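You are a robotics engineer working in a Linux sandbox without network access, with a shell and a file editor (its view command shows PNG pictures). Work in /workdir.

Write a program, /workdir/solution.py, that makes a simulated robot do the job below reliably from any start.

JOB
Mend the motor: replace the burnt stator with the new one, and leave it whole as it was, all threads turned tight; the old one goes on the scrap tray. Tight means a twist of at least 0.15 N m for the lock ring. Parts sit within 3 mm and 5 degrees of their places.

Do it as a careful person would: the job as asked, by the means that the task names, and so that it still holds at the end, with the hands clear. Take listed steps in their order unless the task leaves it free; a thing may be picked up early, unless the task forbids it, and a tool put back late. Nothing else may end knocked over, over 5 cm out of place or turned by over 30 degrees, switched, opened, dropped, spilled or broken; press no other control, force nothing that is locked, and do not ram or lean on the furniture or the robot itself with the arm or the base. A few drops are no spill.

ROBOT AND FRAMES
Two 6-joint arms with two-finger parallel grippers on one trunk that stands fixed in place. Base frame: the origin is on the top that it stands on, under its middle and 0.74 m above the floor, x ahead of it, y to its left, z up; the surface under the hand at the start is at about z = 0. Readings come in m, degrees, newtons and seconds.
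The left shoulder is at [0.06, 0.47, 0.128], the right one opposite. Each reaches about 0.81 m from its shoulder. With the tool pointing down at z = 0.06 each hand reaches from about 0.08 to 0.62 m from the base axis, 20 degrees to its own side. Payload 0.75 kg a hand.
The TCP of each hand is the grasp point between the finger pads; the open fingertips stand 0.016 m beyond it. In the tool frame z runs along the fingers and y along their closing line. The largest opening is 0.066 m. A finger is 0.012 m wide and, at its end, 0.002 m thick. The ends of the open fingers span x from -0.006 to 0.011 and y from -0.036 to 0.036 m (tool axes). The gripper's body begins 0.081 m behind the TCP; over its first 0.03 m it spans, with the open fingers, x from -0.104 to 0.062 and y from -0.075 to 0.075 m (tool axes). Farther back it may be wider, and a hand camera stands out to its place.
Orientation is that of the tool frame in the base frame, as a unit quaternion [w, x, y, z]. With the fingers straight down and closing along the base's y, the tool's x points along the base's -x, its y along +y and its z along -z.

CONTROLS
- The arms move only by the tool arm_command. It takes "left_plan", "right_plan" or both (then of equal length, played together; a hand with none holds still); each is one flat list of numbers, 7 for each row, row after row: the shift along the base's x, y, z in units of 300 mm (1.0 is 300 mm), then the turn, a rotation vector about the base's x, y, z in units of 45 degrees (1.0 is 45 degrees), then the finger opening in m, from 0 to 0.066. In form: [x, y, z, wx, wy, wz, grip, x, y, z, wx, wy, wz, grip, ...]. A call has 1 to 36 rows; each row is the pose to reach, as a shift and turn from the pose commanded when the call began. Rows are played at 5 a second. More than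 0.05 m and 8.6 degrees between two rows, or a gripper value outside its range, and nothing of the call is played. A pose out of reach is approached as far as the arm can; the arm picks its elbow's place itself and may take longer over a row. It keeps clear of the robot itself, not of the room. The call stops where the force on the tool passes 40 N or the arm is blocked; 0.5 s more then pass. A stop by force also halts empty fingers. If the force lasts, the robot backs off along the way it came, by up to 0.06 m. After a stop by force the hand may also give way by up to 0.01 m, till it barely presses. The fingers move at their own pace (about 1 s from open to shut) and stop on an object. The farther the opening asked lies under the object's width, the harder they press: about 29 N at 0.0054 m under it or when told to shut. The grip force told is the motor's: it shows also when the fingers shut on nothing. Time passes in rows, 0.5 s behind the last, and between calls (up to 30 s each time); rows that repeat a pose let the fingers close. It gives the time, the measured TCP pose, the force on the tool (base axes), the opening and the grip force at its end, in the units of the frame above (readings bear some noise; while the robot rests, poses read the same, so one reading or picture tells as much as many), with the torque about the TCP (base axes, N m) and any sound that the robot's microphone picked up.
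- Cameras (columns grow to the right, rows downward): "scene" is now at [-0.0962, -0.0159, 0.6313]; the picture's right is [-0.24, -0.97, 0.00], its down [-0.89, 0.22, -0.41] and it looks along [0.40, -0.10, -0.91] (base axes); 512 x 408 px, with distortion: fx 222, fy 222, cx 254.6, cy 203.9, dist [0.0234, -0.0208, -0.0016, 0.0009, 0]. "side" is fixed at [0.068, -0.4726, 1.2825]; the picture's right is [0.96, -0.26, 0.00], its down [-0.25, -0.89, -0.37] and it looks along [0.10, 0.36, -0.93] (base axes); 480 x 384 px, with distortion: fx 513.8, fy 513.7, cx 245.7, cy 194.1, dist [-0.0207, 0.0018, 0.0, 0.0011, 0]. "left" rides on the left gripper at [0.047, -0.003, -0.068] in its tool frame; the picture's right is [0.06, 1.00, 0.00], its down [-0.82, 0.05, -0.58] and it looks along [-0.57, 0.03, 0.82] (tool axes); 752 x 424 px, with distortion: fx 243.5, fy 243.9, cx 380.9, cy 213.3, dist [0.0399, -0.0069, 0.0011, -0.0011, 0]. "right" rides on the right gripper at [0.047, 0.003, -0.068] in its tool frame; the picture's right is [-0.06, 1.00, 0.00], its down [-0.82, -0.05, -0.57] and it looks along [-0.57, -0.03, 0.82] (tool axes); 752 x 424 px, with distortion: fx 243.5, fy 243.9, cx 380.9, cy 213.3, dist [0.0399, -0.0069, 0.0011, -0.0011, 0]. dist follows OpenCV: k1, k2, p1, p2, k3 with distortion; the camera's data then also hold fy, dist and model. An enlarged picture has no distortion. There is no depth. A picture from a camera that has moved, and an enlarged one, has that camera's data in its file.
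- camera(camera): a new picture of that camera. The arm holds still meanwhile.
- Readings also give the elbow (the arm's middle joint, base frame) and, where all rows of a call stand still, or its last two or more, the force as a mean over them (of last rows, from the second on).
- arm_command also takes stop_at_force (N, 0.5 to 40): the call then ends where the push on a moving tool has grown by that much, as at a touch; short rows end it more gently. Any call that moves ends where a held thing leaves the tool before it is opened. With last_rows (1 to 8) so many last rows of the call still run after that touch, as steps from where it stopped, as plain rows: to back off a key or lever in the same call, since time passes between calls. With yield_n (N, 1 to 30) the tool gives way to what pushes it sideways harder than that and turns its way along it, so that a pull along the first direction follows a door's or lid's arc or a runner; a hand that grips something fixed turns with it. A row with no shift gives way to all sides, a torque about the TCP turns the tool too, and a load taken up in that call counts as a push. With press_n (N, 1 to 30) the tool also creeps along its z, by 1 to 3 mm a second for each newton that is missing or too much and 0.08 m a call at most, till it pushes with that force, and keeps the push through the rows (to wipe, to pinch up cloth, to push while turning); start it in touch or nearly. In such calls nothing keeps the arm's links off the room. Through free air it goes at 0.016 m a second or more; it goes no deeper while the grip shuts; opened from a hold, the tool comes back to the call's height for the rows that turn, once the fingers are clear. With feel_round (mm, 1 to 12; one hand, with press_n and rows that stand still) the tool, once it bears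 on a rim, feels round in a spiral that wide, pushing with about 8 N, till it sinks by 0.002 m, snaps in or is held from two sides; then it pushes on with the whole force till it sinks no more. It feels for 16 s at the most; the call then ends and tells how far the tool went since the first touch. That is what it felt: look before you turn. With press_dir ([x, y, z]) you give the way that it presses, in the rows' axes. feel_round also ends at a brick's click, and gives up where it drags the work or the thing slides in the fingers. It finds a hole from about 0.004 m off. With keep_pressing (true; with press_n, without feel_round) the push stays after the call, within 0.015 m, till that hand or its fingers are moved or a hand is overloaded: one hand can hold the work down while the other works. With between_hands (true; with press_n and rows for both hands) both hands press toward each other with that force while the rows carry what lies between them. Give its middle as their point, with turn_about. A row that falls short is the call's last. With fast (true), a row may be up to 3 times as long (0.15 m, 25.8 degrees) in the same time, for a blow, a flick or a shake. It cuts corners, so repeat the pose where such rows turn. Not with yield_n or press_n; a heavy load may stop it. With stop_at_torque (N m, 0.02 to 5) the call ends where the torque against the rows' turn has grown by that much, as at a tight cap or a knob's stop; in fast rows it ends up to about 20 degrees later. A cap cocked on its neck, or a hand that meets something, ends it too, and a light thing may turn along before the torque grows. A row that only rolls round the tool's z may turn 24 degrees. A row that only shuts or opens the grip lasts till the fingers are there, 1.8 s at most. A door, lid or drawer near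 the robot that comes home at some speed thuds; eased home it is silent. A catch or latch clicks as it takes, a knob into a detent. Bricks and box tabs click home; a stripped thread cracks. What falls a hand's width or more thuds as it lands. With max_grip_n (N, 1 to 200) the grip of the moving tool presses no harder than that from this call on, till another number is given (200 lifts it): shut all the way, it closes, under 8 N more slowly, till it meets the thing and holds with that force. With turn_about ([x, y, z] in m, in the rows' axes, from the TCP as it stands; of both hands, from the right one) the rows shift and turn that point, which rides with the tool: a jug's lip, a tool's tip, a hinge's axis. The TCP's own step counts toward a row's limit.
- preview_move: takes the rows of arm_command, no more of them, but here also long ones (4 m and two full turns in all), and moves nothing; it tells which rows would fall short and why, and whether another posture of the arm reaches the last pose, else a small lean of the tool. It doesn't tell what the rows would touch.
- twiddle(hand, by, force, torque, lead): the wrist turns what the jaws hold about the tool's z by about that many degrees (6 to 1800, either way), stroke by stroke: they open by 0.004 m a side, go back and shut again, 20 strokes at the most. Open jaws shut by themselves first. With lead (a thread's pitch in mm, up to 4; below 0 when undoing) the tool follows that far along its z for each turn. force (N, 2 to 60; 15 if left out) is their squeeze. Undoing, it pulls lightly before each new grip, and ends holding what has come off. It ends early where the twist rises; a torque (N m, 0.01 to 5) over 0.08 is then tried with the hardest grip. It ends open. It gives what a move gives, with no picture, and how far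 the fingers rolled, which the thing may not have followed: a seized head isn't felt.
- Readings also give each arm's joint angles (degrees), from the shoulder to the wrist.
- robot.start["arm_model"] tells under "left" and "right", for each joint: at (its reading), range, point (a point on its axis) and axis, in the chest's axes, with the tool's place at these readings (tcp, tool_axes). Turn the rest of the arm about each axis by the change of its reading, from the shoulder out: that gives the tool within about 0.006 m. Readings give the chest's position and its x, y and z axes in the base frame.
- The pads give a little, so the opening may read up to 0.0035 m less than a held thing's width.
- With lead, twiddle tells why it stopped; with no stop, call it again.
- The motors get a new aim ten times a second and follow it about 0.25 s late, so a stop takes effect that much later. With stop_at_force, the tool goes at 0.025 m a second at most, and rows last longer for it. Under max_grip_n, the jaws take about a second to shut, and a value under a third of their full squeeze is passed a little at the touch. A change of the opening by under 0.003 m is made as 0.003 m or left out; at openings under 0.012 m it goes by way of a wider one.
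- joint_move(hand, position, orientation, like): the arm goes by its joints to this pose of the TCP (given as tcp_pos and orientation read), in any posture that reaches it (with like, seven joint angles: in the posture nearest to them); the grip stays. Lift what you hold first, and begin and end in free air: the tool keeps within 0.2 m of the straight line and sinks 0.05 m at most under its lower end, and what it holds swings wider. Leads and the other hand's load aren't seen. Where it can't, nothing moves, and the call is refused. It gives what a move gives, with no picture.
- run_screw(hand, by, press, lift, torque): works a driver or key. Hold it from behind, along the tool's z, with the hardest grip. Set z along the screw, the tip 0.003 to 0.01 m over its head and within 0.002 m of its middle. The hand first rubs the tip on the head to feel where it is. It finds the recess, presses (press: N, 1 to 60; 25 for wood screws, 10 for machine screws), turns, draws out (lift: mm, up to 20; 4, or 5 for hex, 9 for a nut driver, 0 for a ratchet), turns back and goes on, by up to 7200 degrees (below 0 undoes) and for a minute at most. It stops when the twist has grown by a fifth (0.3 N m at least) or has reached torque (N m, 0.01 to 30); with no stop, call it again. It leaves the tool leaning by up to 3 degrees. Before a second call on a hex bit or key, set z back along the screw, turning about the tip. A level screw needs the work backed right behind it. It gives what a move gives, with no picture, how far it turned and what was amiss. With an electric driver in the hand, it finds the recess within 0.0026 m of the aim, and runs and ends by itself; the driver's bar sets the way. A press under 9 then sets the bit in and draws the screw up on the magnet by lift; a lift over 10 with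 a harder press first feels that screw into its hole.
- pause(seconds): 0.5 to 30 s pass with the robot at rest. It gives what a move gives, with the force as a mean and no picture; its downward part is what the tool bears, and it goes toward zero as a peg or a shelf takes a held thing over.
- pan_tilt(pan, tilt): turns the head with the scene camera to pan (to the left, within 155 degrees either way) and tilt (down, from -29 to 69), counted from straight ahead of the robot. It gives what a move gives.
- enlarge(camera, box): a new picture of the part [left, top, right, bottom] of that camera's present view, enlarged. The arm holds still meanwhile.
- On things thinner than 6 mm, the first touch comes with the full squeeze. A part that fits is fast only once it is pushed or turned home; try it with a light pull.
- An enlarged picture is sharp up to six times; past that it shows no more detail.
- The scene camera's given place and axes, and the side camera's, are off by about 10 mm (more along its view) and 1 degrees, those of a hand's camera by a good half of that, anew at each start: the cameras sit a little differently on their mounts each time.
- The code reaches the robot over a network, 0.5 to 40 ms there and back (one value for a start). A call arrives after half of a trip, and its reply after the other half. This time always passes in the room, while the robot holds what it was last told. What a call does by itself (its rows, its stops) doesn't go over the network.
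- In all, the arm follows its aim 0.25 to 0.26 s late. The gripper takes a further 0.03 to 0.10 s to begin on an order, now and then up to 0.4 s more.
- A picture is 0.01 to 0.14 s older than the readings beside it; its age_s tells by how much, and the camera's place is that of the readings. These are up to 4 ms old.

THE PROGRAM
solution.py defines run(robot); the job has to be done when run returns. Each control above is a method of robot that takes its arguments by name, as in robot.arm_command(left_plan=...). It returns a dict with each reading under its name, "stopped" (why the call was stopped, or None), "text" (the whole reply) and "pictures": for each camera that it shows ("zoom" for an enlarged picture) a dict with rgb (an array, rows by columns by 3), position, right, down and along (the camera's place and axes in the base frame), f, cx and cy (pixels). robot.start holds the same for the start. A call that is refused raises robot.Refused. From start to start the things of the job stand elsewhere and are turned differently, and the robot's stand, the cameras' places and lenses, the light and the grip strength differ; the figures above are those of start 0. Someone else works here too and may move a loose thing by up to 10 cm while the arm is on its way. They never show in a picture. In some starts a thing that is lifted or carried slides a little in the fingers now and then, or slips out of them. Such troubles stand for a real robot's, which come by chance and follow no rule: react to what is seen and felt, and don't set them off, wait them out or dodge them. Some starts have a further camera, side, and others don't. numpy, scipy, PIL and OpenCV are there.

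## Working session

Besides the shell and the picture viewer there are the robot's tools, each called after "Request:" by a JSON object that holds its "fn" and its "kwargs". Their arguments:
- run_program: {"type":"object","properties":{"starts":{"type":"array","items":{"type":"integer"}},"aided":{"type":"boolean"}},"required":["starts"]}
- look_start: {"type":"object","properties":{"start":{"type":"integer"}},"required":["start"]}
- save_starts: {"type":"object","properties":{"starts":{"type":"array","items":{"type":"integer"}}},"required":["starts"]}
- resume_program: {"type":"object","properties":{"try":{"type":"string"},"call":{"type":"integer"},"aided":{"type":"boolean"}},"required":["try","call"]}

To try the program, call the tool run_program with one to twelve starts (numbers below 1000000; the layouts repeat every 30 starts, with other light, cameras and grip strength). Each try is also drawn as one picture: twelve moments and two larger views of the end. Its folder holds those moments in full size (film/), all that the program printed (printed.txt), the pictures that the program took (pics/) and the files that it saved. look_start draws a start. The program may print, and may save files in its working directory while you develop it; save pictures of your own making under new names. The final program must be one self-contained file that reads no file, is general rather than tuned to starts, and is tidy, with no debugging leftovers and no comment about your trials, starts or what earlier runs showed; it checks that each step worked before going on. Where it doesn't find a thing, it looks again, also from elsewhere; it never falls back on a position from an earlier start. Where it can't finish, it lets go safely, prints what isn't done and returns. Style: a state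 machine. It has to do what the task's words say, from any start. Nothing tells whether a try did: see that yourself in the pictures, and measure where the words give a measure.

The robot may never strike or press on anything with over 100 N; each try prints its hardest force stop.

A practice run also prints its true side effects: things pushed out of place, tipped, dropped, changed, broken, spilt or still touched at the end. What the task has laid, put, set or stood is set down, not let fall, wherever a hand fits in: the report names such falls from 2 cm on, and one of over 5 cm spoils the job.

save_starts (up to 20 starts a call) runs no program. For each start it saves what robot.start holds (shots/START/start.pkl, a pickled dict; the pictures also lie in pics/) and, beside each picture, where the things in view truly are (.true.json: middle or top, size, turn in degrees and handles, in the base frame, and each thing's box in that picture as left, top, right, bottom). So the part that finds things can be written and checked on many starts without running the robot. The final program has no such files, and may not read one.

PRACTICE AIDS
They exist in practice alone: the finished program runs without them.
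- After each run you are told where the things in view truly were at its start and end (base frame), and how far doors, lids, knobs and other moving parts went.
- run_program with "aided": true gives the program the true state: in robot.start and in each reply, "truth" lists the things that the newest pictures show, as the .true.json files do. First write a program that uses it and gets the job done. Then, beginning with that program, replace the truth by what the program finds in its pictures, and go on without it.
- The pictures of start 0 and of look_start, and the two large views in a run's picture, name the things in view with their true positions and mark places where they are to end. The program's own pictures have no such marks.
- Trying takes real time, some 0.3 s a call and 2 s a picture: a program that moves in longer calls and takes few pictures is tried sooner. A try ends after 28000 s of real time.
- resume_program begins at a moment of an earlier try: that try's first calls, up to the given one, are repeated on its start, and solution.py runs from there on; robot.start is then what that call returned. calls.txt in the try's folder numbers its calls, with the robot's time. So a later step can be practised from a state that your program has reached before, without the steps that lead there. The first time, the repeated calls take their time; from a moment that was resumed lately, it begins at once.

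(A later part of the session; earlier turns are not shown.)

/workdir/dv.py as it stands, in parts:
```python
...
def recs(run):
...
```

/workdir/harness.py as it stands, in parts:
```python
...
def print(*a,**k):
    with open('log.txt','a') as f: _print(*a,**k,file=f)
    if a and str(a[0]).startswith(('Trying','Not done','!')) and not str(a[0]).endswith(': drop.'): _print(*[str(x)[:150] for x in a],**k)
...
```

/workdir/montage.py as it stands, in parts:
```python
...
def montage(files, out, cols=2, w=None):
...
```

```bash
cd /workdir && sed -n '/ROTOR_OFF call/,$p' runs/047_start66/log.txt | cut -c1-230 | head -70
```

```text
== ROTOR_OFF call 51 t=71.6 real 121s cpu 20s
  [54] fly: miss [-1.8  2.   1.8] r tip=[211.5 -89.9 152.7] roll=-79 lean=[-1.9 -1.1] F=[-1.5 -7.3 -2.3] w=0.066
  [55] stand: 0.92/2 corr [-0.3  0.9 -0.3] [-0.2 -0.2  0.1] thrust stand [209.6 -87.9   0. ] yaw -10.3
  [59] stand: 0.90/2 corr [ 0.7 -0.2  0.2] [ 0.1  0.2 -0.1] thrust stand [209.6 -87.9   0. ] yaw -10.3
  [59] locate: True 0.98/1 shown 1.00 rotor [209.6 -87.9  60.2] yaw -99.4 moved [0.  0.  0.2]
  [64] grip: tilt 0 hold [-0.4 -0.2 -0.6] r tip=[209.2 -87.7 104.1] roll=-78 lean=[0.  0.1] F=[-2.5 -5.1 -0.5] w=0.0168 part=[209.6 -87.9  60.2] lean 0.0 yaw -99.4
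      [65] heard: pop 'pop'
      [67] stopped in row 4 (right hand): the held thing left the tool; the commanded pose is now the measured one None
Trying to pull the rotor off: the right arm was stopped: stopped in row 4 (right hand): the held thing left the tool; the commanded pose is now the measured one.
== RECOVER call 67 t=100.6 real 149s cpu 24s
  [73] fly: miss [-2.5 -0.9  0.2] r tip=[212.1 -87.  154.3] roll=0 lean=[ 0.1 -0.1] F=[3.5 6.9 2.1] w=0.066
  [75] stand: 0.93/2 corr [ 0.2 -0.8  0.1] [-0.2  0.2  0. ] thrust stand [209.6 -87.9   0. ] yaw -10.3
  [75] locate: False 0.19/7 shown 0.77 rotor [209.6 -87.9  60. ] yaw -87.2 moved [0. 0. 0.]
  [77] fly: miss [-0.1 -2.9 -4.7] r tip=[ 171.6 -171.9  204.7] roll=0 lean=[ 0.3 -0.5] F=[2.5 5.8 2.3] w=0.066
  [82] search: right False 0.32/360 shown 0.91 rotor [ 185.6 -137.4    0. ] yaw -87.2 moved [0. 0. 0.]
  [84] fly: miss [ 2.  -2.9 -1.7] r tip=[ 367.9 -467.   251.7] roll=-0 lean=[ 0.4 -0.3] F=[2.8 1.7 1.4] w=0.066
  [90] search: scene False 0.55/24 shown 1.00 rotor [ 185.6 -137.4    0. ] yaw -87.2 moved [0. 0. 0.]
  [96] search: scene False 0.18/24 shown 0.77 rotor [ 185.6 -137.4    0. ] yaw -87.2 moved [0. 0. 0.]
  [102] search: scene False 0.49/24 shown 1.00 rotor [ 185.6 -137.4    0. ] yaw -87.2 moved [0. 0. 0.]
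  [104] fly: miss [ 0.8 -0.6  1.4] r tip=[ 149.2 -199.4  198.6] roll=0 lean=[0.2 0.1] F=[-0.4  0.5  1.1] w=0.066
  [109] search: right False 0.30/360 shown 0.85 rotor [ 185.6 -137.4    0. ] yaw -87.2 moved [0. 0. 0.]
  [110] fly: miss [2.7 3.3 2.7] r tip=[172.2 -81.9 197.3] roll=6 lean=[  0.1 -19.3] F=[-1.7 -5.8 -2.8] w=0.066
  [115] search: right False 0.39/360 shown 0.86 rotor [ 185.6 -137.4    0. ] yaw -87.2 moved [0. 0. 0.]
  [116] fly: miss [ 1.1 -2.2 -2.7] r tip=[ 300.7 -226.1  202.7] roll=-0 lean=[-0.2 -0.1] F=[-4.  -3.6 -4.4] w=0.066
  [121] search: right False 0.41/360 shown 1.00 rotor [ 185.6 -137.4    0. ] yaw -87.2 moved [0. 0. 0.]
  [122] fly: miss [0.2 2.2 3.1] r tip=[309.9 -36.8 196.9] roll=-0 lean=[ 0.1 -9.9] F=[-4.3 -9.5 -4. ] w=0.066
  [126] search: right False 0.37/270 shown 0.79 rotor [ 185.6 -137.4    0. ] yaw -87.2 moved [0. 0. 0.]
  [128] fly: miss [ 2.  -2.4 -3.7] r tip=[ 328.  -417.6  203.7] roll=-0 lean=[ 0.1 -0.4] F=[-2.4 -1.1 -2.5] w=0.066
  [129] search: right False 0.00/0 shown 0.00 rotor [ 185.6 -137.4    0. ] yaw -87.2 moved [0. 0. 0.]
  [131] fly: miss [-1.8 -4.1  1. ] r tip=[ 371.7 -465.8  249. ] roll=-0 lean=[ 0.2 -0.2] F=[-6.3  1.2 -4.6] w=0.066
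  [133] fly: miss [-0.7  1.4  4. ] l tip=[240.  -50.7 206. ] roll=-5 lean=[ -0.4 -19.6] F=[-3.   8.2 -3.3] w=0.066
  [134] stand: 0.91/11 corr [ 6.6  5.3 -0.8] [ 0.9 -2.8 -1.2] thrust stand [209.6 -87.9   0. ] yaw -10.3
  [135] fly: miss [ 0.9 -0.6 -8. ] l tip=[136.4 238.5 208. ] roll=1 lean=[ 0.5 -0.8] F=[ 1.7 -4.9  2. ] w=0.066
  [137] search: left False 0.15/90 shown 0.95 rotor [ 185.6 -137.4    0. ] yaw -87.2 moved [0. 0. 0.]
  [138] fly: miss [-1.2 -0.5  4.5] l tip=[302.9 228.8 195.5] roll=-0 lean=[-0.3  0.5] F=[-3.9  4.  -3.3] w=0.066
  [140] search: left False 0.39/90 shown 0.71 rotor [ 185.6 -137.4    0. ] yaw -87.2 moved [0. 0. 0.]
  [141] fly: miss [ 1.1  1.1 -3.7] l tip=[328.9 418.9 203.7] roll=1 lean=[ 0.2 -0.1] F=[ 4.6 -2.2  1.7] w=0.066
  [143] search: left False 0.30/90 shown 0.63 rotor [ 185.6 -137.4    0. ] yaw -87.2 moved [0. 0. 0.]
  [145] fly: miss [-1.6  1.2  1.4] l tip=[371.5 468.9 248.6] roll=-0 lean=[-0.3  0.3] F=[-5.1 -0.9 -4.4] w=0.066
  [147] fly: miss [1.2 1.2 1.4] r tip=[ 170.3 -176.   198.6] roll=-0 lean=[-0.1  0.7] F=[-1.3 -6.5 -1.3] w=0.066
  [152] search: right True 0.32/360 shown 0.93 rotor [ 109.5 -196.6   23. ] yaw 136.0 moved [-76.1 -59.2  23. ]
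== ROTOR_OFF call 152 t=231.3 real 342s cpu 97s
  [155] fly: miss [0.1 0.4 0.5] r tip=[ 143.2 -162.    62. ] roll=-23 lean=[-0.1 23.5] F=[0.9 0.4 3. ] w=0.066
  [157] locate: True 0.86/1 shown 1.00 rotor [ 108.2 -197.2   19.6] yaw 134.6 moved [-1.4 -0.7 -3.4]
  [161] locate: True 0.94/1 shown 1.00 rotor [ 108.5 -196.6   19.2] yaw 134.7 moved [ 0.3  0.6 -0.3]
      [163] stopped in row 3 (right hand): the force on the tool passed its limit at 44 N (the readings are from after the stop); the commanded pose is now the measured one None
Trying to pull the rotor off: the right arm was stopped: stopped in row 3 (right hand): the force on the tool passed its limit at 44 N (the readings are from after the stop); the commanded pose is now the measured one.
== RECOVER call 163 t=255.4 real 368s cpu 101s
== ROTOR_OFF call 167 t=260.9 real 372s cpu 101s
  [171] fly: miss [ 1.8  0.  -1.3] r tip=[ 141.9 -161.8   65.7] roll=-25 lean=[ 0.3 17.2] F=[-0.1  1.2  2.5] w=0.066
  [173] locate: True 0.89/1 shown 1.00 rotor [ 108.9 -196.3   20.6] yaw 134.6 moved [0.4 0.3 1.4]
  [177] locate: True 0.87/1 shown 1.00 rotor [ 108.9 -196.2   20.8] yaw 134.6 moved [-0.   0.1  0.2]
      [180] stopped in row 2 (right hand): the force on the tool passed its limit at 46 N (the readings are from after the stop); the commanded pose is now the measured one None
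Trying to pull the rotor off: the right arm was stopped: stopped in row 2 (right hand): the force on the tool passed its limit at 46 N (the readings are from after the stop); the commanded pose is now the measured one.
== RECOVER call 180 t=274.6 real 390s cpu 105s
== ROTOR_OFF call 184 t=280.1 real 395s cpu 105s
  [188] fly: miss [ 0.4  0.4 -1. ] r tip=[ 143.9 -161.8   67.8] roll=-25 lean=[-0.2 16.3] F=[0.2 0.1 2. ] w=0.066
  [190] locate: True 0.87/1 shown 1.00 rotor [ 108.8 -196.5   20.7] yaw 134.7 moved [-0.1 -0.3 -0.2]
  [194] locate: True 0.88/1 shown 1.00 rotor [ 108.8 -196.2   20.8] yaw 134.6 moved [-0.   0.3  0.1]
      [197] stopped in row 3 (right hand): the force on the tool passed its limit at 45 N (the readings are from after the stop); the commanded pose is now the measured one None
Trying to pull the rotor off: the right arm was stopped: stopped in row 3 (right hand): the force on the tool passed its limit at 45 N (the readings are from after the stop); the commanded pose is now the measured one.
== RECOVER call 197 t=293.2 real 412s cpu 108s
== ROTOR_OFF call 201 t=298.9 real 416s cpu 108s
  [205] fly: miss [ 0.6 -0.1 -2.6] r tip=[ 143.5 -161.2   69.2] roll=-26 lean=[ 0.2 16.1] F=[0.2 0.  1.8] w=0.0657
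  [207] locate: True 0.85/1 shown 1.00 rotor [ 109.1 -196.3   20.8] yaw 134.6 moved [ 0.2 -0.1  0.1]
  [211] locate: True 0.88/1 shown 1.00 rotor [ 108.9 -196.3   20.7] yaw 134.7 moved [-0.1  0.  -0.1]
      [214] stopped in row 2 (right hand): the force on the tool passed its limit at 45 N (the readings are from after the stop); the commanded pose is now the measured one None
Trying to pull the rotor off: the right arm was stopped: stopped in row 2 (right hand): the force on the tool passed its limit at 45 N (the readings are from after the stop); the commanded pose is now the measured one.
== RECOVER call 214 t=312.1 real 431s cpu 112s
== ROTOR_OFF call 218 t=317.8 real 437s cpu 112s
```

View /workdir/runs/047_start66/film.png

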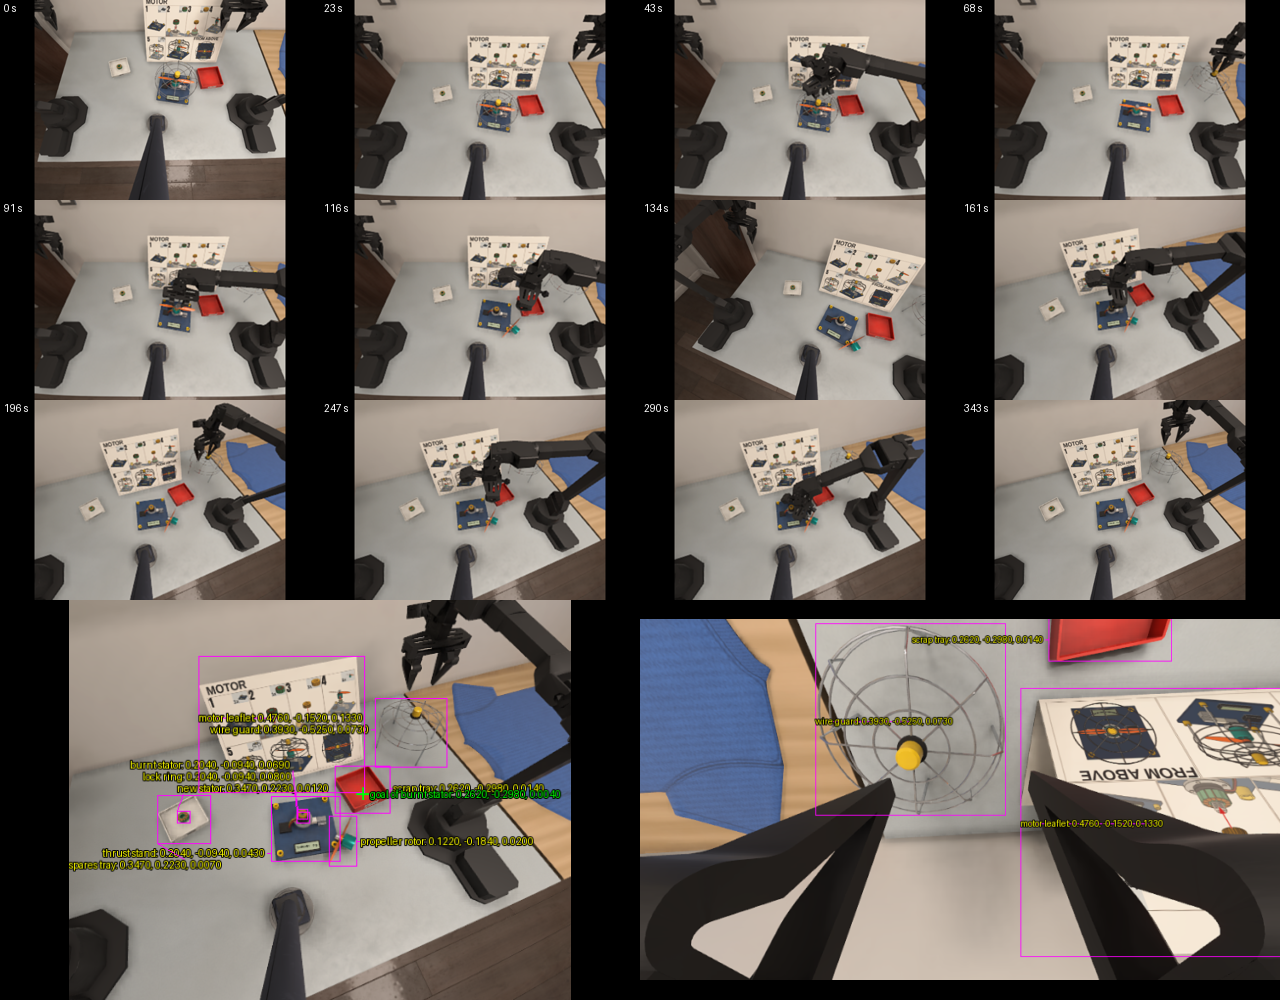

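```bash
cd /workdir && cat > t_x.py <<'E'
from t_bench import *
ims=[]
for l in recs('runs/047_start66'):
    if l['call'] in (82,152,157,161): print(l['call'],l['files']); ims.append(l['files'][0])
montage(ims,'v/a.png',2,752)
E
python3 t_x.py; sed -n '/ROTOR_ON call/,$p' runs/047_start74/log.txt | cut -c1-260 | head -64
```

```text
82 ['runs/047_start66/pics/094_right.png', 'runs/047_start66/pics/099_zoom.png']
152 ['runs/047_start66/pics/174_right.png', 'runs/047_start66/pics/179_zoom.png']
157 ['runs/047_start66/pics/184_right.png', 'runs/047_start66/pics/185_zoom.png']
161 ['runs/047_start66/pics/188_right.png', 'runs/047_start66/pics/189_zoom.png']
== ROTOR_ON call 511 t=629.9 real 670s cpu 41s
  [514] fly: miss [ -0.3   0.5 -10. ] l tip=[154.7 225.3 104.3] roll=-4 lean=[-2.1  0.3] F=[ 2.2 -4.7  0.9] w=0.0659
  [516] search: left True 0.90/6 shown 1.00 rotor [155.9 223.1  -0.1] yaw 19.4 moved [ 1.5 -2.7 -0. ]
  [520] locate: True 0.90/1 shown 1.00 rotor [155.4 223.1  -0. ] yaw 19.2 moved [-0.5  0.1  0.1]
  [526] grip: tilt 0 hold [-0.5 -0.   0.5] l tip=[155.2 223.6  45. ] roll=-2 lean=[0.2 0.4] F=[-1.   2.3 -0.4] w=0.0167 part=[155.4 223.1  -0. ] lean 0.0 yaw 19.2
  [529] fly: miss [0.1 1.1 3.3] l tip=[267.7  70.6 146.7] roll=30 lean=[0.5 1. ] F=[ 4.1 -9.   1.3] w=0.0167 part=[267.8  70.8 101.7] lean 0.6 yaw 57.7
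  [531] hold: 0.84 [-0.1  0.  -0.8] [ 0.1 -0.9  0. ] l tip=[267.7  70.6 146.7] roll=30 lean=[0.5 1. ] F=[ 4.1 -9.   1.3] w=0.0167 part=[268.1  70.8 101.4] lean 0.7 yaw 57.7
  [531] stand: 0.82/4 corr [-0.6  0.5  0.2] [ 0.1 -0.1 -0. ] thrust stand [268.2  71.4  -0. ] yaw -31.5
  [535] hold: 0.85 [ 0.   0.1 -0.3] [ 0.1 -0.3  0. ] l tip=[267.3  71.4 143.7] roll=30 lean=[-0.3  1. ] F=[ 1.  -1.2  0.6] w=0.0167 part=[267.4  70.9  98.7] lean 0.8 yaw 57.6
  [535] stand: 0.84/4 corr [-0.  -0.2 -0. ] [ 0.  -0.1 -0. ] thrust stand [268.2  71.4  -0. ] yaw -31.5
  [538] hold: 0.84 [-0.  -0.   0.2] [0.1 0.  0. ] l tip=[268.2  72.2 140.3] roll=30 lean=[0.4 1.1] F=[ 0.3  2.3 -0.1] w=0.0167 part=[268.5  72.3  95. ] lean 0.6 yaw 57.6
  [538] stand: 0.82/4 corr [ 0.3  0.4 -0.1] [-0.1  0.1  0.1] thrust stand [268.2  71.4  -0. ] yaw -31.5
  [546] enter: True (-0.8,-0.0,6.2)2 (-0.5,0.2,4.3)1 (-0.2,-0.2,3.3)1 (-0.3,-0.1,1.5)2 (1.1,-0.0,-3.0)0 (-0.4,2.6,-3.5)-2 (-0.3,0.4,-3.7)-0 (0.1,-0.5,-4.5)1
  [568] feel: True 81.2:1 79.6:6 79.7:10 79.6:10 79.6:11 79.5:14 79.4:16 79.3:16 79.3:16 79.0:19 78.5:20 77.7:20 77.2:20 76.9:22 76.5:24 76.0:25 75.5:26 75.2:27 74.8:30 74.8:32 74.7:33 74.5:36
  [571] release: l tip=[283.8  60.8 119.9] roll=29 lean=[-2.7 -4.4] F=[-0.2 -0.7 -3.4] w=0.0169 part=[286.6  56.6  74.9] lean 6.5 yaw 58.1
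Trying to push the rotor on: the rotor wasn't heard to snap home.
== RECOVER call 571 t=683.8 real 721s cpu 43s
== ROTOR_ON call 575 t=689.0 real 724s cpu 43s
  [578] fly: miss [-0.3  0.3 -1.4] l tip=[286.8  56.3 170.8] roll=29 lean=[-0.  0.] F=[-0.2  0.5  2. ] w=0.0659
  [581] search: left False 0.47/180 shown 0.95 rotor [286.6  56.6  74.9] yaw 58.1 moved [0. 0. 0.]
Trying to push the rotor on: the rotor isn't seen where it was expected.
== RECOVER call 581 t=691.9 real 737s cpu 48s
  [587] fly: miss [0.6 0.2 0.9] l tip=[267.6  71.3 153.6] roll=-0 lean=[-0.2 -0.1] F=[ 4.  -7.7  1.7] w=0.0659
  [589] stand: 0.84/2 corr [0.7 0.2 0.2] [0.2 0.1 0. ] thrust stand [268.2  71.4  -0. ] yaw -31.5
  [589] locate: False 0.12/7 shown 0.77 rotor [268.2  71.4  60. ] yaw 58.1 moved [0. 0. 0.]
  [591] fly: miss [-0.5  1.7 -1.3] l tip=[267.8  90.  201.3] roll=-0 lean=[-0.1  0. ] F=[ 4.6 -8.1  2.3] w=0.0659
  [593] search: left True 0.83/90 shown 1.00 rotor [367.8 -50.9  27. ] yaw -151.4 moved [  81.2 -107.5  -48. ]
== ROTOR_ON call 593 t=707.1 real 751s cpu 52s
  [596] fly: miss [-0.9  0.  -0.7] l tip=[347.6 -12.3  54.5] roll=-3 lean=[  0.1 -39.3] F=[-0.5 -1.1  2.3] w=0.0659
  [598] locate: True 0.92/1 shown 1.00 rotor [366.8 -50.4  29. ] yaw -151.2 moved [-1.   0.5  2.1]
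  [602] locate: True 0.98/1 shown 0.96 rotor [366.5 -50.1  29.6] yaw -151.4 moved [-0.3  0.3  0.6]
      [608] stopped in row 3 (left hand): the force on the tool passed its limit at 40 N (the readings are from after the stop); the commanded pose is now the measured one None
Trying to push the rotor on: the left arm was stopped: stopped in row 3 (left hand): the force on the tool passed its limit at 40 N (the readings are from after the stop); the commanded pose is now the measured one.
== RECOVER call 608 t=725.2 real 771s cpu 52s
== ROTOR_ON call 612 t=730.4 real 776s cpu 52s
  [616] fly: miss [ 2.  -1.1 -5.3] l tip=[343.1  -9.8  62.7] roll=-3 lean=[ -0.2 -38.2] F=[ 0.  -0.7  2.7] w=0.0659
  [618] locate: True 0.91/1 shown 1.00 rotor [366.8 -53.8  28.8] yaw -153.0 moved [ 0.3 -3.8 -0.8]
  [622] locate: True 0.98/1 shown 0.96 rotor [366.3 -53.4  29.5] yaw -153.4 moved [-0.5  0.4  0.8]
  [629] settle: miss [-2.1  2.3 -7.3] 
       miss [-2.6  2.1 -6.9] lag [ 0.04  0.55  0.03  0.09  0.62 -0.19] moved [-0.04  0.06 -0.03 -0.08 -0.01  0.21] slack [-0.27  0.47  0.37  0.13  0.09 -0.16] F=[-1.   3.1 14. ] 
       miss [-2.2  1.9 -6. ] lag [ 0.12  0.4   0.29 -0.64 -0.01  0.36] moved [-0.12  0.14 -0.29  0.88  0.71 -0.62] slack [-0.24  0.47  0.37  0.13  0.09 -0.16] F=[-2.   4.6 16.9] 
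       miss [-2.3  2.2 -6. ] lag [ 0.05  0.37  0.37  0.29  0.04 -0.01] moved [ 0.07  0.02  0.02 -0.52 -0.21 -0.11] slack [ 0.27  0.47  0.37 -0.13 -0.09 -0.16] F=[-0.3  3.8 18.5] 
       miss [-2.5  2.4 -5.9] lag [ 0.05  0.34  0.28 -0.23  0.32  0.48] moved [-0.05  0.05  0.    0.61 -0.09 -0.59] slack [ 0.27  0.47  0.37  0.13  0.09 -0.16] F=[-0.9  6.2 23.4] 
       miss [-2.6  2.3 -5.8] lag [ 0.08  0.3   0.44  0.12 -0.   -0.06] moved [-0.    0.01  0.   -0.1  -0.    0.2 ] slack [0.27 0.47 0.37 0.13 0.09 0.16] F=[ 3.   2.4 26.5] 
       miss [-2.7  2.2 -5.7] lag [ 0.11  0.3   0.43 -0.01  0.   -0.11] moved [-0.01  0.01  0.01  0.   -0.01  0.21] slack [0.27 0.47 0.37 0.13 0.09 0.16] F=[ 4.2  1.2 30.6]
Trying to push the rotor on: the fingers don't get round the rotor.
== RECOVER call 629 t=745.6 real 792s cpu 53s
== ROTOR_ON call 633 t=751.6 real 798s cpu 53s
  [637] fly: miss [ 1.   0.3 -3.5] l tip=[345.3 -13.9  60.9] roll=-5 lean=[  0.1 -38. ] F=[1.7 0.9 1.9] w=0.0659
  [639] locate: True 0.89/1 shown 1.00 rotor [368.7 -55.6  28.9] yaw -152.6 moved [ 2.4 -2.2 -0.7]
  [643] locate: True 0.95/1 shown 0.95 rotor [368.3 -55.5  29.6] yaw -152.8 moved [-0.4  0.1  0.7]
  [650] settle: miss [-2.4  3.2 -7.7] 
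       miss [-2.2  3.3 -7.5] lag [-0.09  0.5   0.25  0.94  0.47 -0.77] moved [ 0.09  0.07 -0.25 -1.22  0.47  0.78] slack [-0.18  0.47  0.37 -0.13  0.09 -0.16] F=[-2.4  4.5 11.4] 
       miss [-1.8  3.2 -7.1] lag [ 0.07  0.43  0.36 -1.02  0.18  0.37] moved [-0.07  0.03  0.04  1.12  0.03 -0.28] slack [-0.27  0.47  0.37  0.13  0.09  0.16] F=[ 2.1 -1.1 14.9] 
       miss [-1.9  3.2 -7. ] lag [-0.05  0.41  0.4   0.34  0.19 -0.68] moved [ 0.05  0.02 -0.04 -0.6   0.02  0.4 ] slack [-0.23  0.47  0.37 -0.13  0.09 -0.16] F=[-0.6 -1.8 20.3] 
       miss [-1.4  3.3 -7. ] lag [-0.12  0.43  0.41  0.66  0.1  -0.37] moved [ 0.12 -0.01 -0.02 -0.82  0.09  0.18] slack [-0.27  0.47  0.37 -0.13  0.09 -0.16] F=[ 0.4 -2.7 22.2] 
       miss [-1.4  2.9 -5.9] lag [ 0.09  0.37  0.25 -1.46  0.22  1.07] moved [-0.21  0.16 -0.25  1.59  0.59 -1.01] slack [-0.27  0.47  0.37  0.13  0.09  0.15] F=[-0.7 -1.8 23.6] 
       miss [-1.4  3.  -5.9] lag [-0.08  0.31  0.49  0.56 -0.1  -0.67] moved [ 0.08  0.01 -0.01 -0.78 -0.02  0.52] slack [-0.27  0.47  0.37 -0.13 -0.09 -0.16] F=[ 0.6 -0.9 34.4]
Trying to push the rotor on: the fingers don't get round the rotor.
== RECOVER call 650 t=767.4 real 816s cpu 53s
== ROTOR_ON call 654 t=773.5 real 823s cpu 53s
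  [658] fly: miss [-1.7 -2.1 -4.3] l tip=[349.6 -13.8  61.7] roll=-5 lean=[ -0.1 -38.2] F=[ 0.8 -0.4  2.7] w=0.0659
  [660] locate: True 0.92/1 shown 1.00 rotor [370.3 -58.6  28.9] yaw -151.7 moved [ 2.  -3.1 -0.7]
  [664] locate: True 0.98/1 shown 0.91 rotor [369.8 -58.3  29.4] yaw -151.8 moved [-0.5  0.3  0.5]
```

View /workdir/v/a.png

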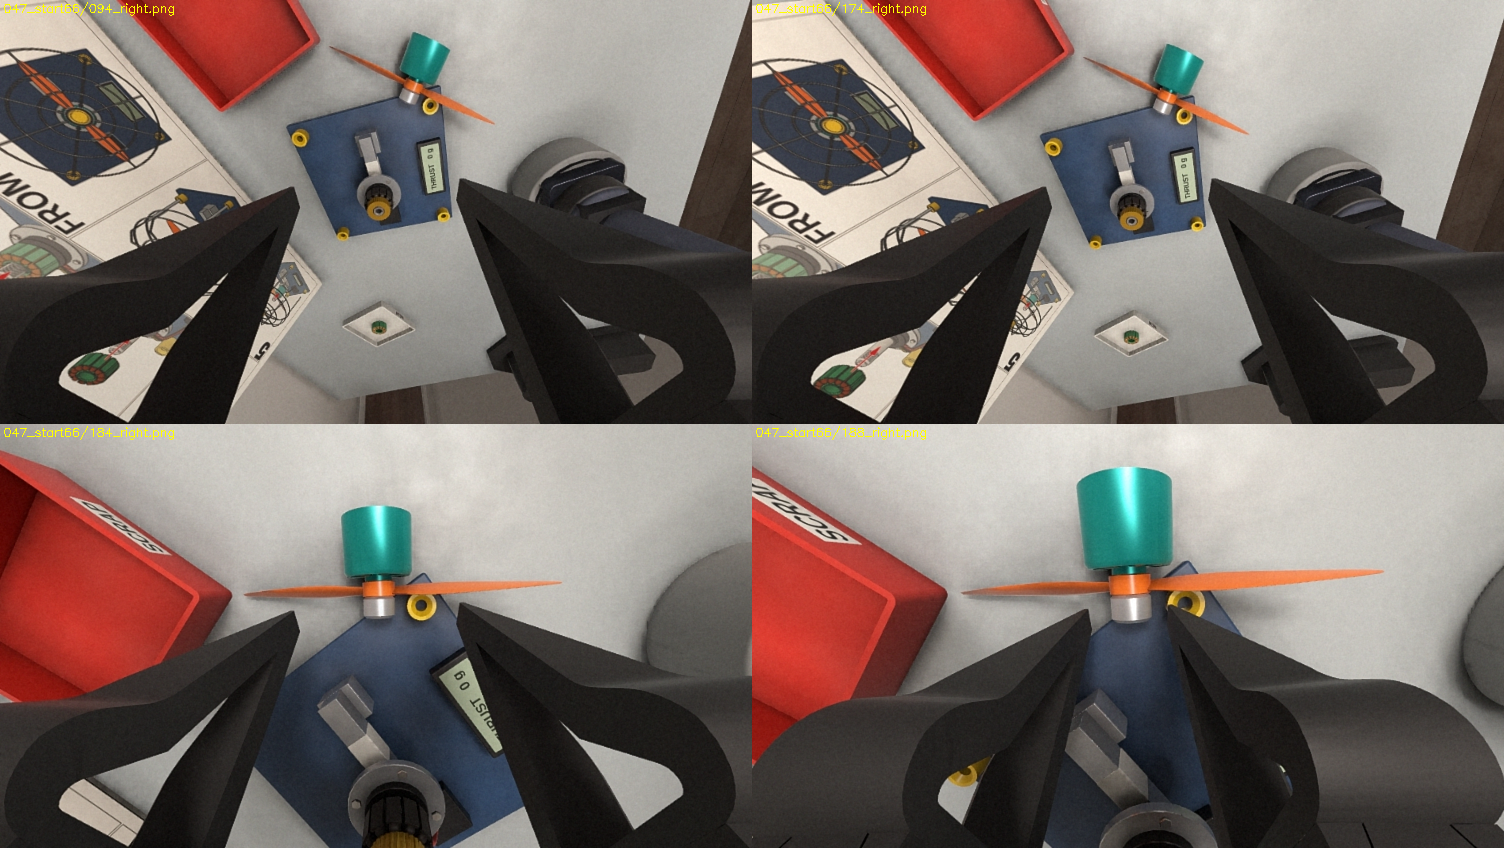

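View /workdir/runs/047_start74/film.png

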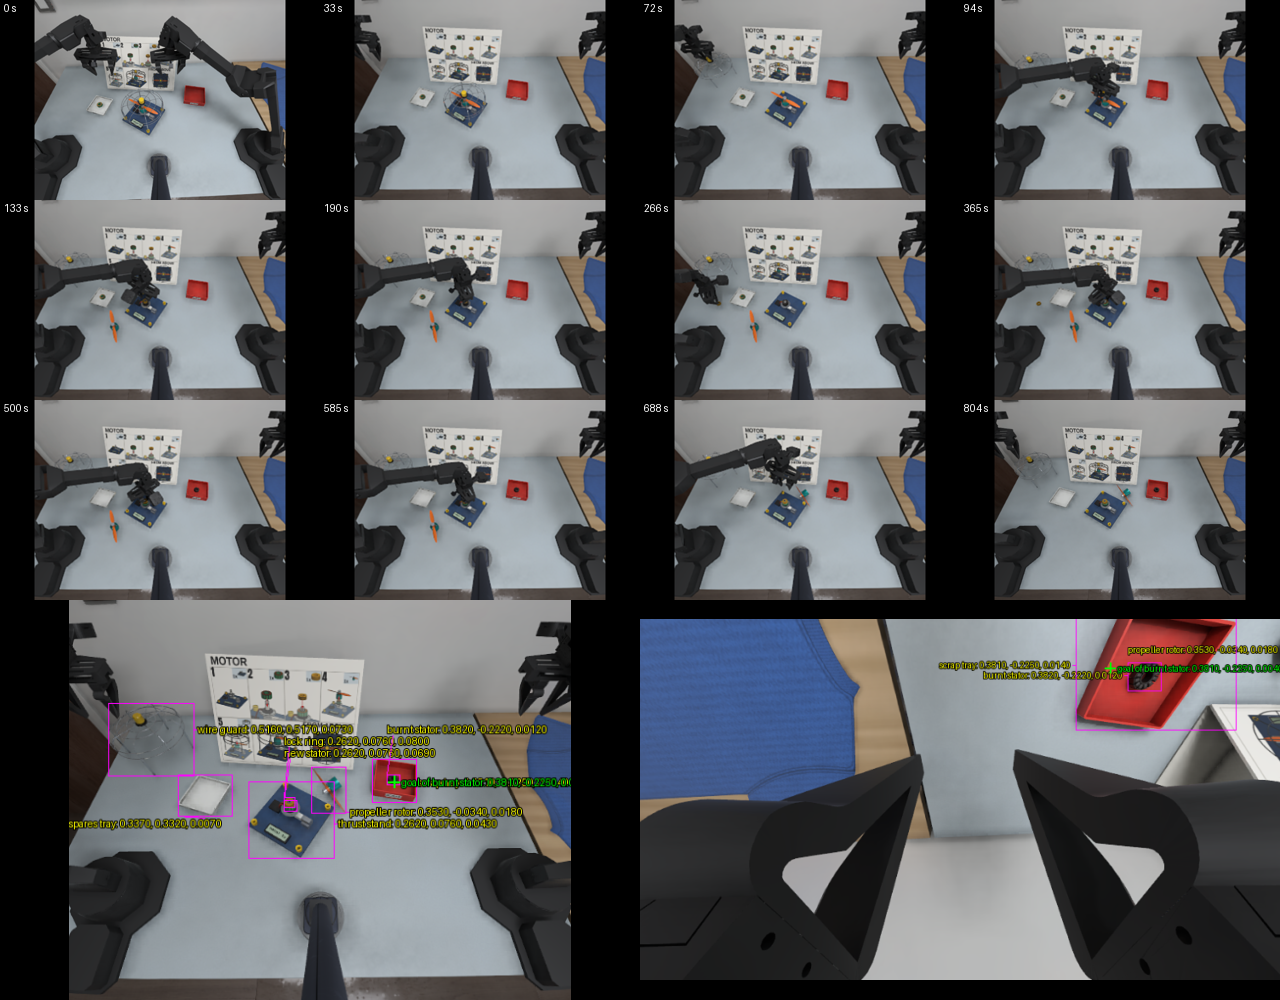

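```bash
cd /workdir && for f in runs/04[567]_*/log.txt; do sed -n '/ROTOR_ON call/,/GUARD_ON call/p' $f | grep -A1 "enter:" | grep -v "^--" | sed 's/.*enter: \(True\|False\).*\(([^)]*)[-0-9]* ([^)]*)[-0-9]* ([^)]*)[-0-9]*\)$/\1 \2/; s/.*feel: True/  /' | tr '\n' ' ' | cut -c1-210 | sed "s|^|${f:5:11} |"; echo; done | grep -v '^$'; python3 - <<'E'
from t_bench import *
ims=[]
for l in recs('runs/047_start74'):
    if l['call'] in (538,) and l['tag']=='stand': print(l['call'],l['files']); ims+=l['files']
    if l['call'] in (581,): ims.append(l['files'][0])
montage(ims,'v/a.png',2,752)
E
```

```text
045_start10 True (-0.0,-0.3,-2.0)2 (-0.1,-0.2,-2.2)2 (-0.2,0.0,-6.0)2       [614] heard: snap 'snap' 
045_start18 True (-0.3,0.8,-3.5)1 (-0.0,-0.1,-3.9)0 (0.2,-0.0,-5.8)2       [636] heard: snap 'snap' 
045_start33 True (-0.6,-0.0,-1.6)1 (-0.4,0.0,-2.8)2 (2.2,1.0,-4.5)2       [679] heard: snap 'snap' 
045_start36 True (0.1,0.3,0.8)2 (0.2,0.4,-1.2)2 (-0.3,-0.6,-4.5)1       [668] heard: snap 'snap' 
045_start9/ True (-0.1,0.4,-1.5)1 (0.1,0.0,-3.8)1 (0.7,-0.8,-5.5)2       [720] heard: snap 'snap' 
046_start30 True (-0.2,0.2,0.6)1 (0.2,0.5,-1.6)2 (0.4,-0.4,-4.5)3       [702] heard: snap 'snap' 
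046_start32 True (0.4,-0.2,0.7)3 (0.2,0.1,-1.8)1 (0.0,0.4,-4.5)2       [578] heard: snap 'snap' 
046_start34 True (0.3,0.4,-1.4)2 (-0.1,-0.0,-3.8)1 (-0.3,-0.6,-6.8)2       [574] heard: snap 'snap' 
046_start35 True (-0.1,0.2,-0.1)2 (0.1,0.7,-1.9)2 (-0.4,-0.3,-5.6)2       [540] heard: snap 'snap' 
046_start37 True (-0.3,0.1,-1.4)1 (0.5,-1.0,-3.6)2 (0.3,-0.5,-4.1)2       [524] heard: snap 'snap' 
046_start38 True (0.6,-0.7,-3.2)2 (-0.0,-0.1,-3.5)2 (-0.1,-0.1,-7.3)1       [571] heard: snap 'snap' 
046_start41 True (-0.7,-0.4,-1.8)1 (0.7,0.0,-3.4)2 (-0.3,-0.1,-5.7)2       [634] heard: snap 'snap' 
046_start42 True (-0.4,0.5,-1.8)1 (0.1,-0.5,-2.6)2 (-0.3,-0.6,-4.2)3       [566] heard: snap 'snap' 
046_start43 True (0.2,-0.1,-0.3)2 (-0.1,-0.7,-3.1)1 (-0.1,-0.2,-4.0)2       [556] heard: snap 'snap' 
046_start46 True (0.1,-0.4,-1.4)2 (-0.3,0.0,-2.8)1 (-0.3,-0.9,-7.5)2       [570] heard: snap 'snap' 
046_start47 True (0.7,1.1,-2.8)1 (0.1,-0.2,-3.5)0 (-0.5,-0.0,-5.4)1       [552] heard: snap 'snap' 
046_start49 True (0.1,-0.0,-1.8)2 (0.1,-0.4,-3.2)2 (0.3,-0.1,-5.2)2       [642] heard: snap 'snap' 
047_start41 True (-1.3,-0.0,-3.9)0 (0.3,-0.9,-3.8)1 (0.2,-0.5,-4.1)2       [547] heard: snap 'snap' 
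047_start60 True (0.2,-0.3,-0.6)2 (-0.7,0.2,-2.1)1 (-0.2,-0.1,-4.6)1       [574] heard: snap 'snap' 
047_start61 True (-0.3,1.0,-3.6)-1 (0.6,-1.2,-3.5)1 (-0.2,1.0,-4.1)-1       [552] heard: snap 'snap' 
047_start63 True (0.1,-0.2,-1.4)1 (0.4,-0.6,-1.9)1 (0.1,0.9,-4.5)1       [583] heard: snap 'snap' 
047_start69 True (-1.6,-0.2,-3.5)1 (0.6,-0.1,-3.7)0 (-0.8,0.9,-4.4)2       [568] heard: snap 'snap' 
047_start70 True (0.0,1.9,-3.2)0 (-0.2,-0.2,-3.3)0 (0.9,0.5,-4.5)2       [656] heard: snap 'snap' 
047_start74 True (-0.4,2.6,-3.5)-2 (-0.3,0.4,-3.7)-0 (0.1,-0.5,-4.5)1    81.2:1 79.6:6 79.7:10 79.6:10 79.6:11 79.5:14 79.4:16 79.3:16 79.3:16 79.0:19 78.5:20 77.7:20 77.2:20 76.9:22 76.5:24 76.0:25 75.5:26 75.2:27 74.8:30
047_start75 True (-0.4,0.4,0.1)1 (0.1,0.5,-1.2)1 (-0.4,-0.5,-4.3)3       [584] heard: snap 'snap' 
047_start76 True (-0.3,0.2,-2.5)2 (-0.1,-0.1,-3.3)2 (-0.3,0.7,-8.8)1       [566] heard: snap 'snap' 
047_start78 True (0.0,0.5,-2.7)-0 (0.7,-1.3,-3.5)2 (-0.2,1.0,-7.3)2       [557] heard: snap 'snap' 
047_start79 True (0.2,0.0,-1.9)2 (-0.1,-0.3,-3.8)2 (-1.2,0.6,-6.5)2       [545] heard: snap 'snap' 
538 ['runs/047_start74/pics/587_left.png', 'runs/047_start74/pics/588_zoom.png']
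```

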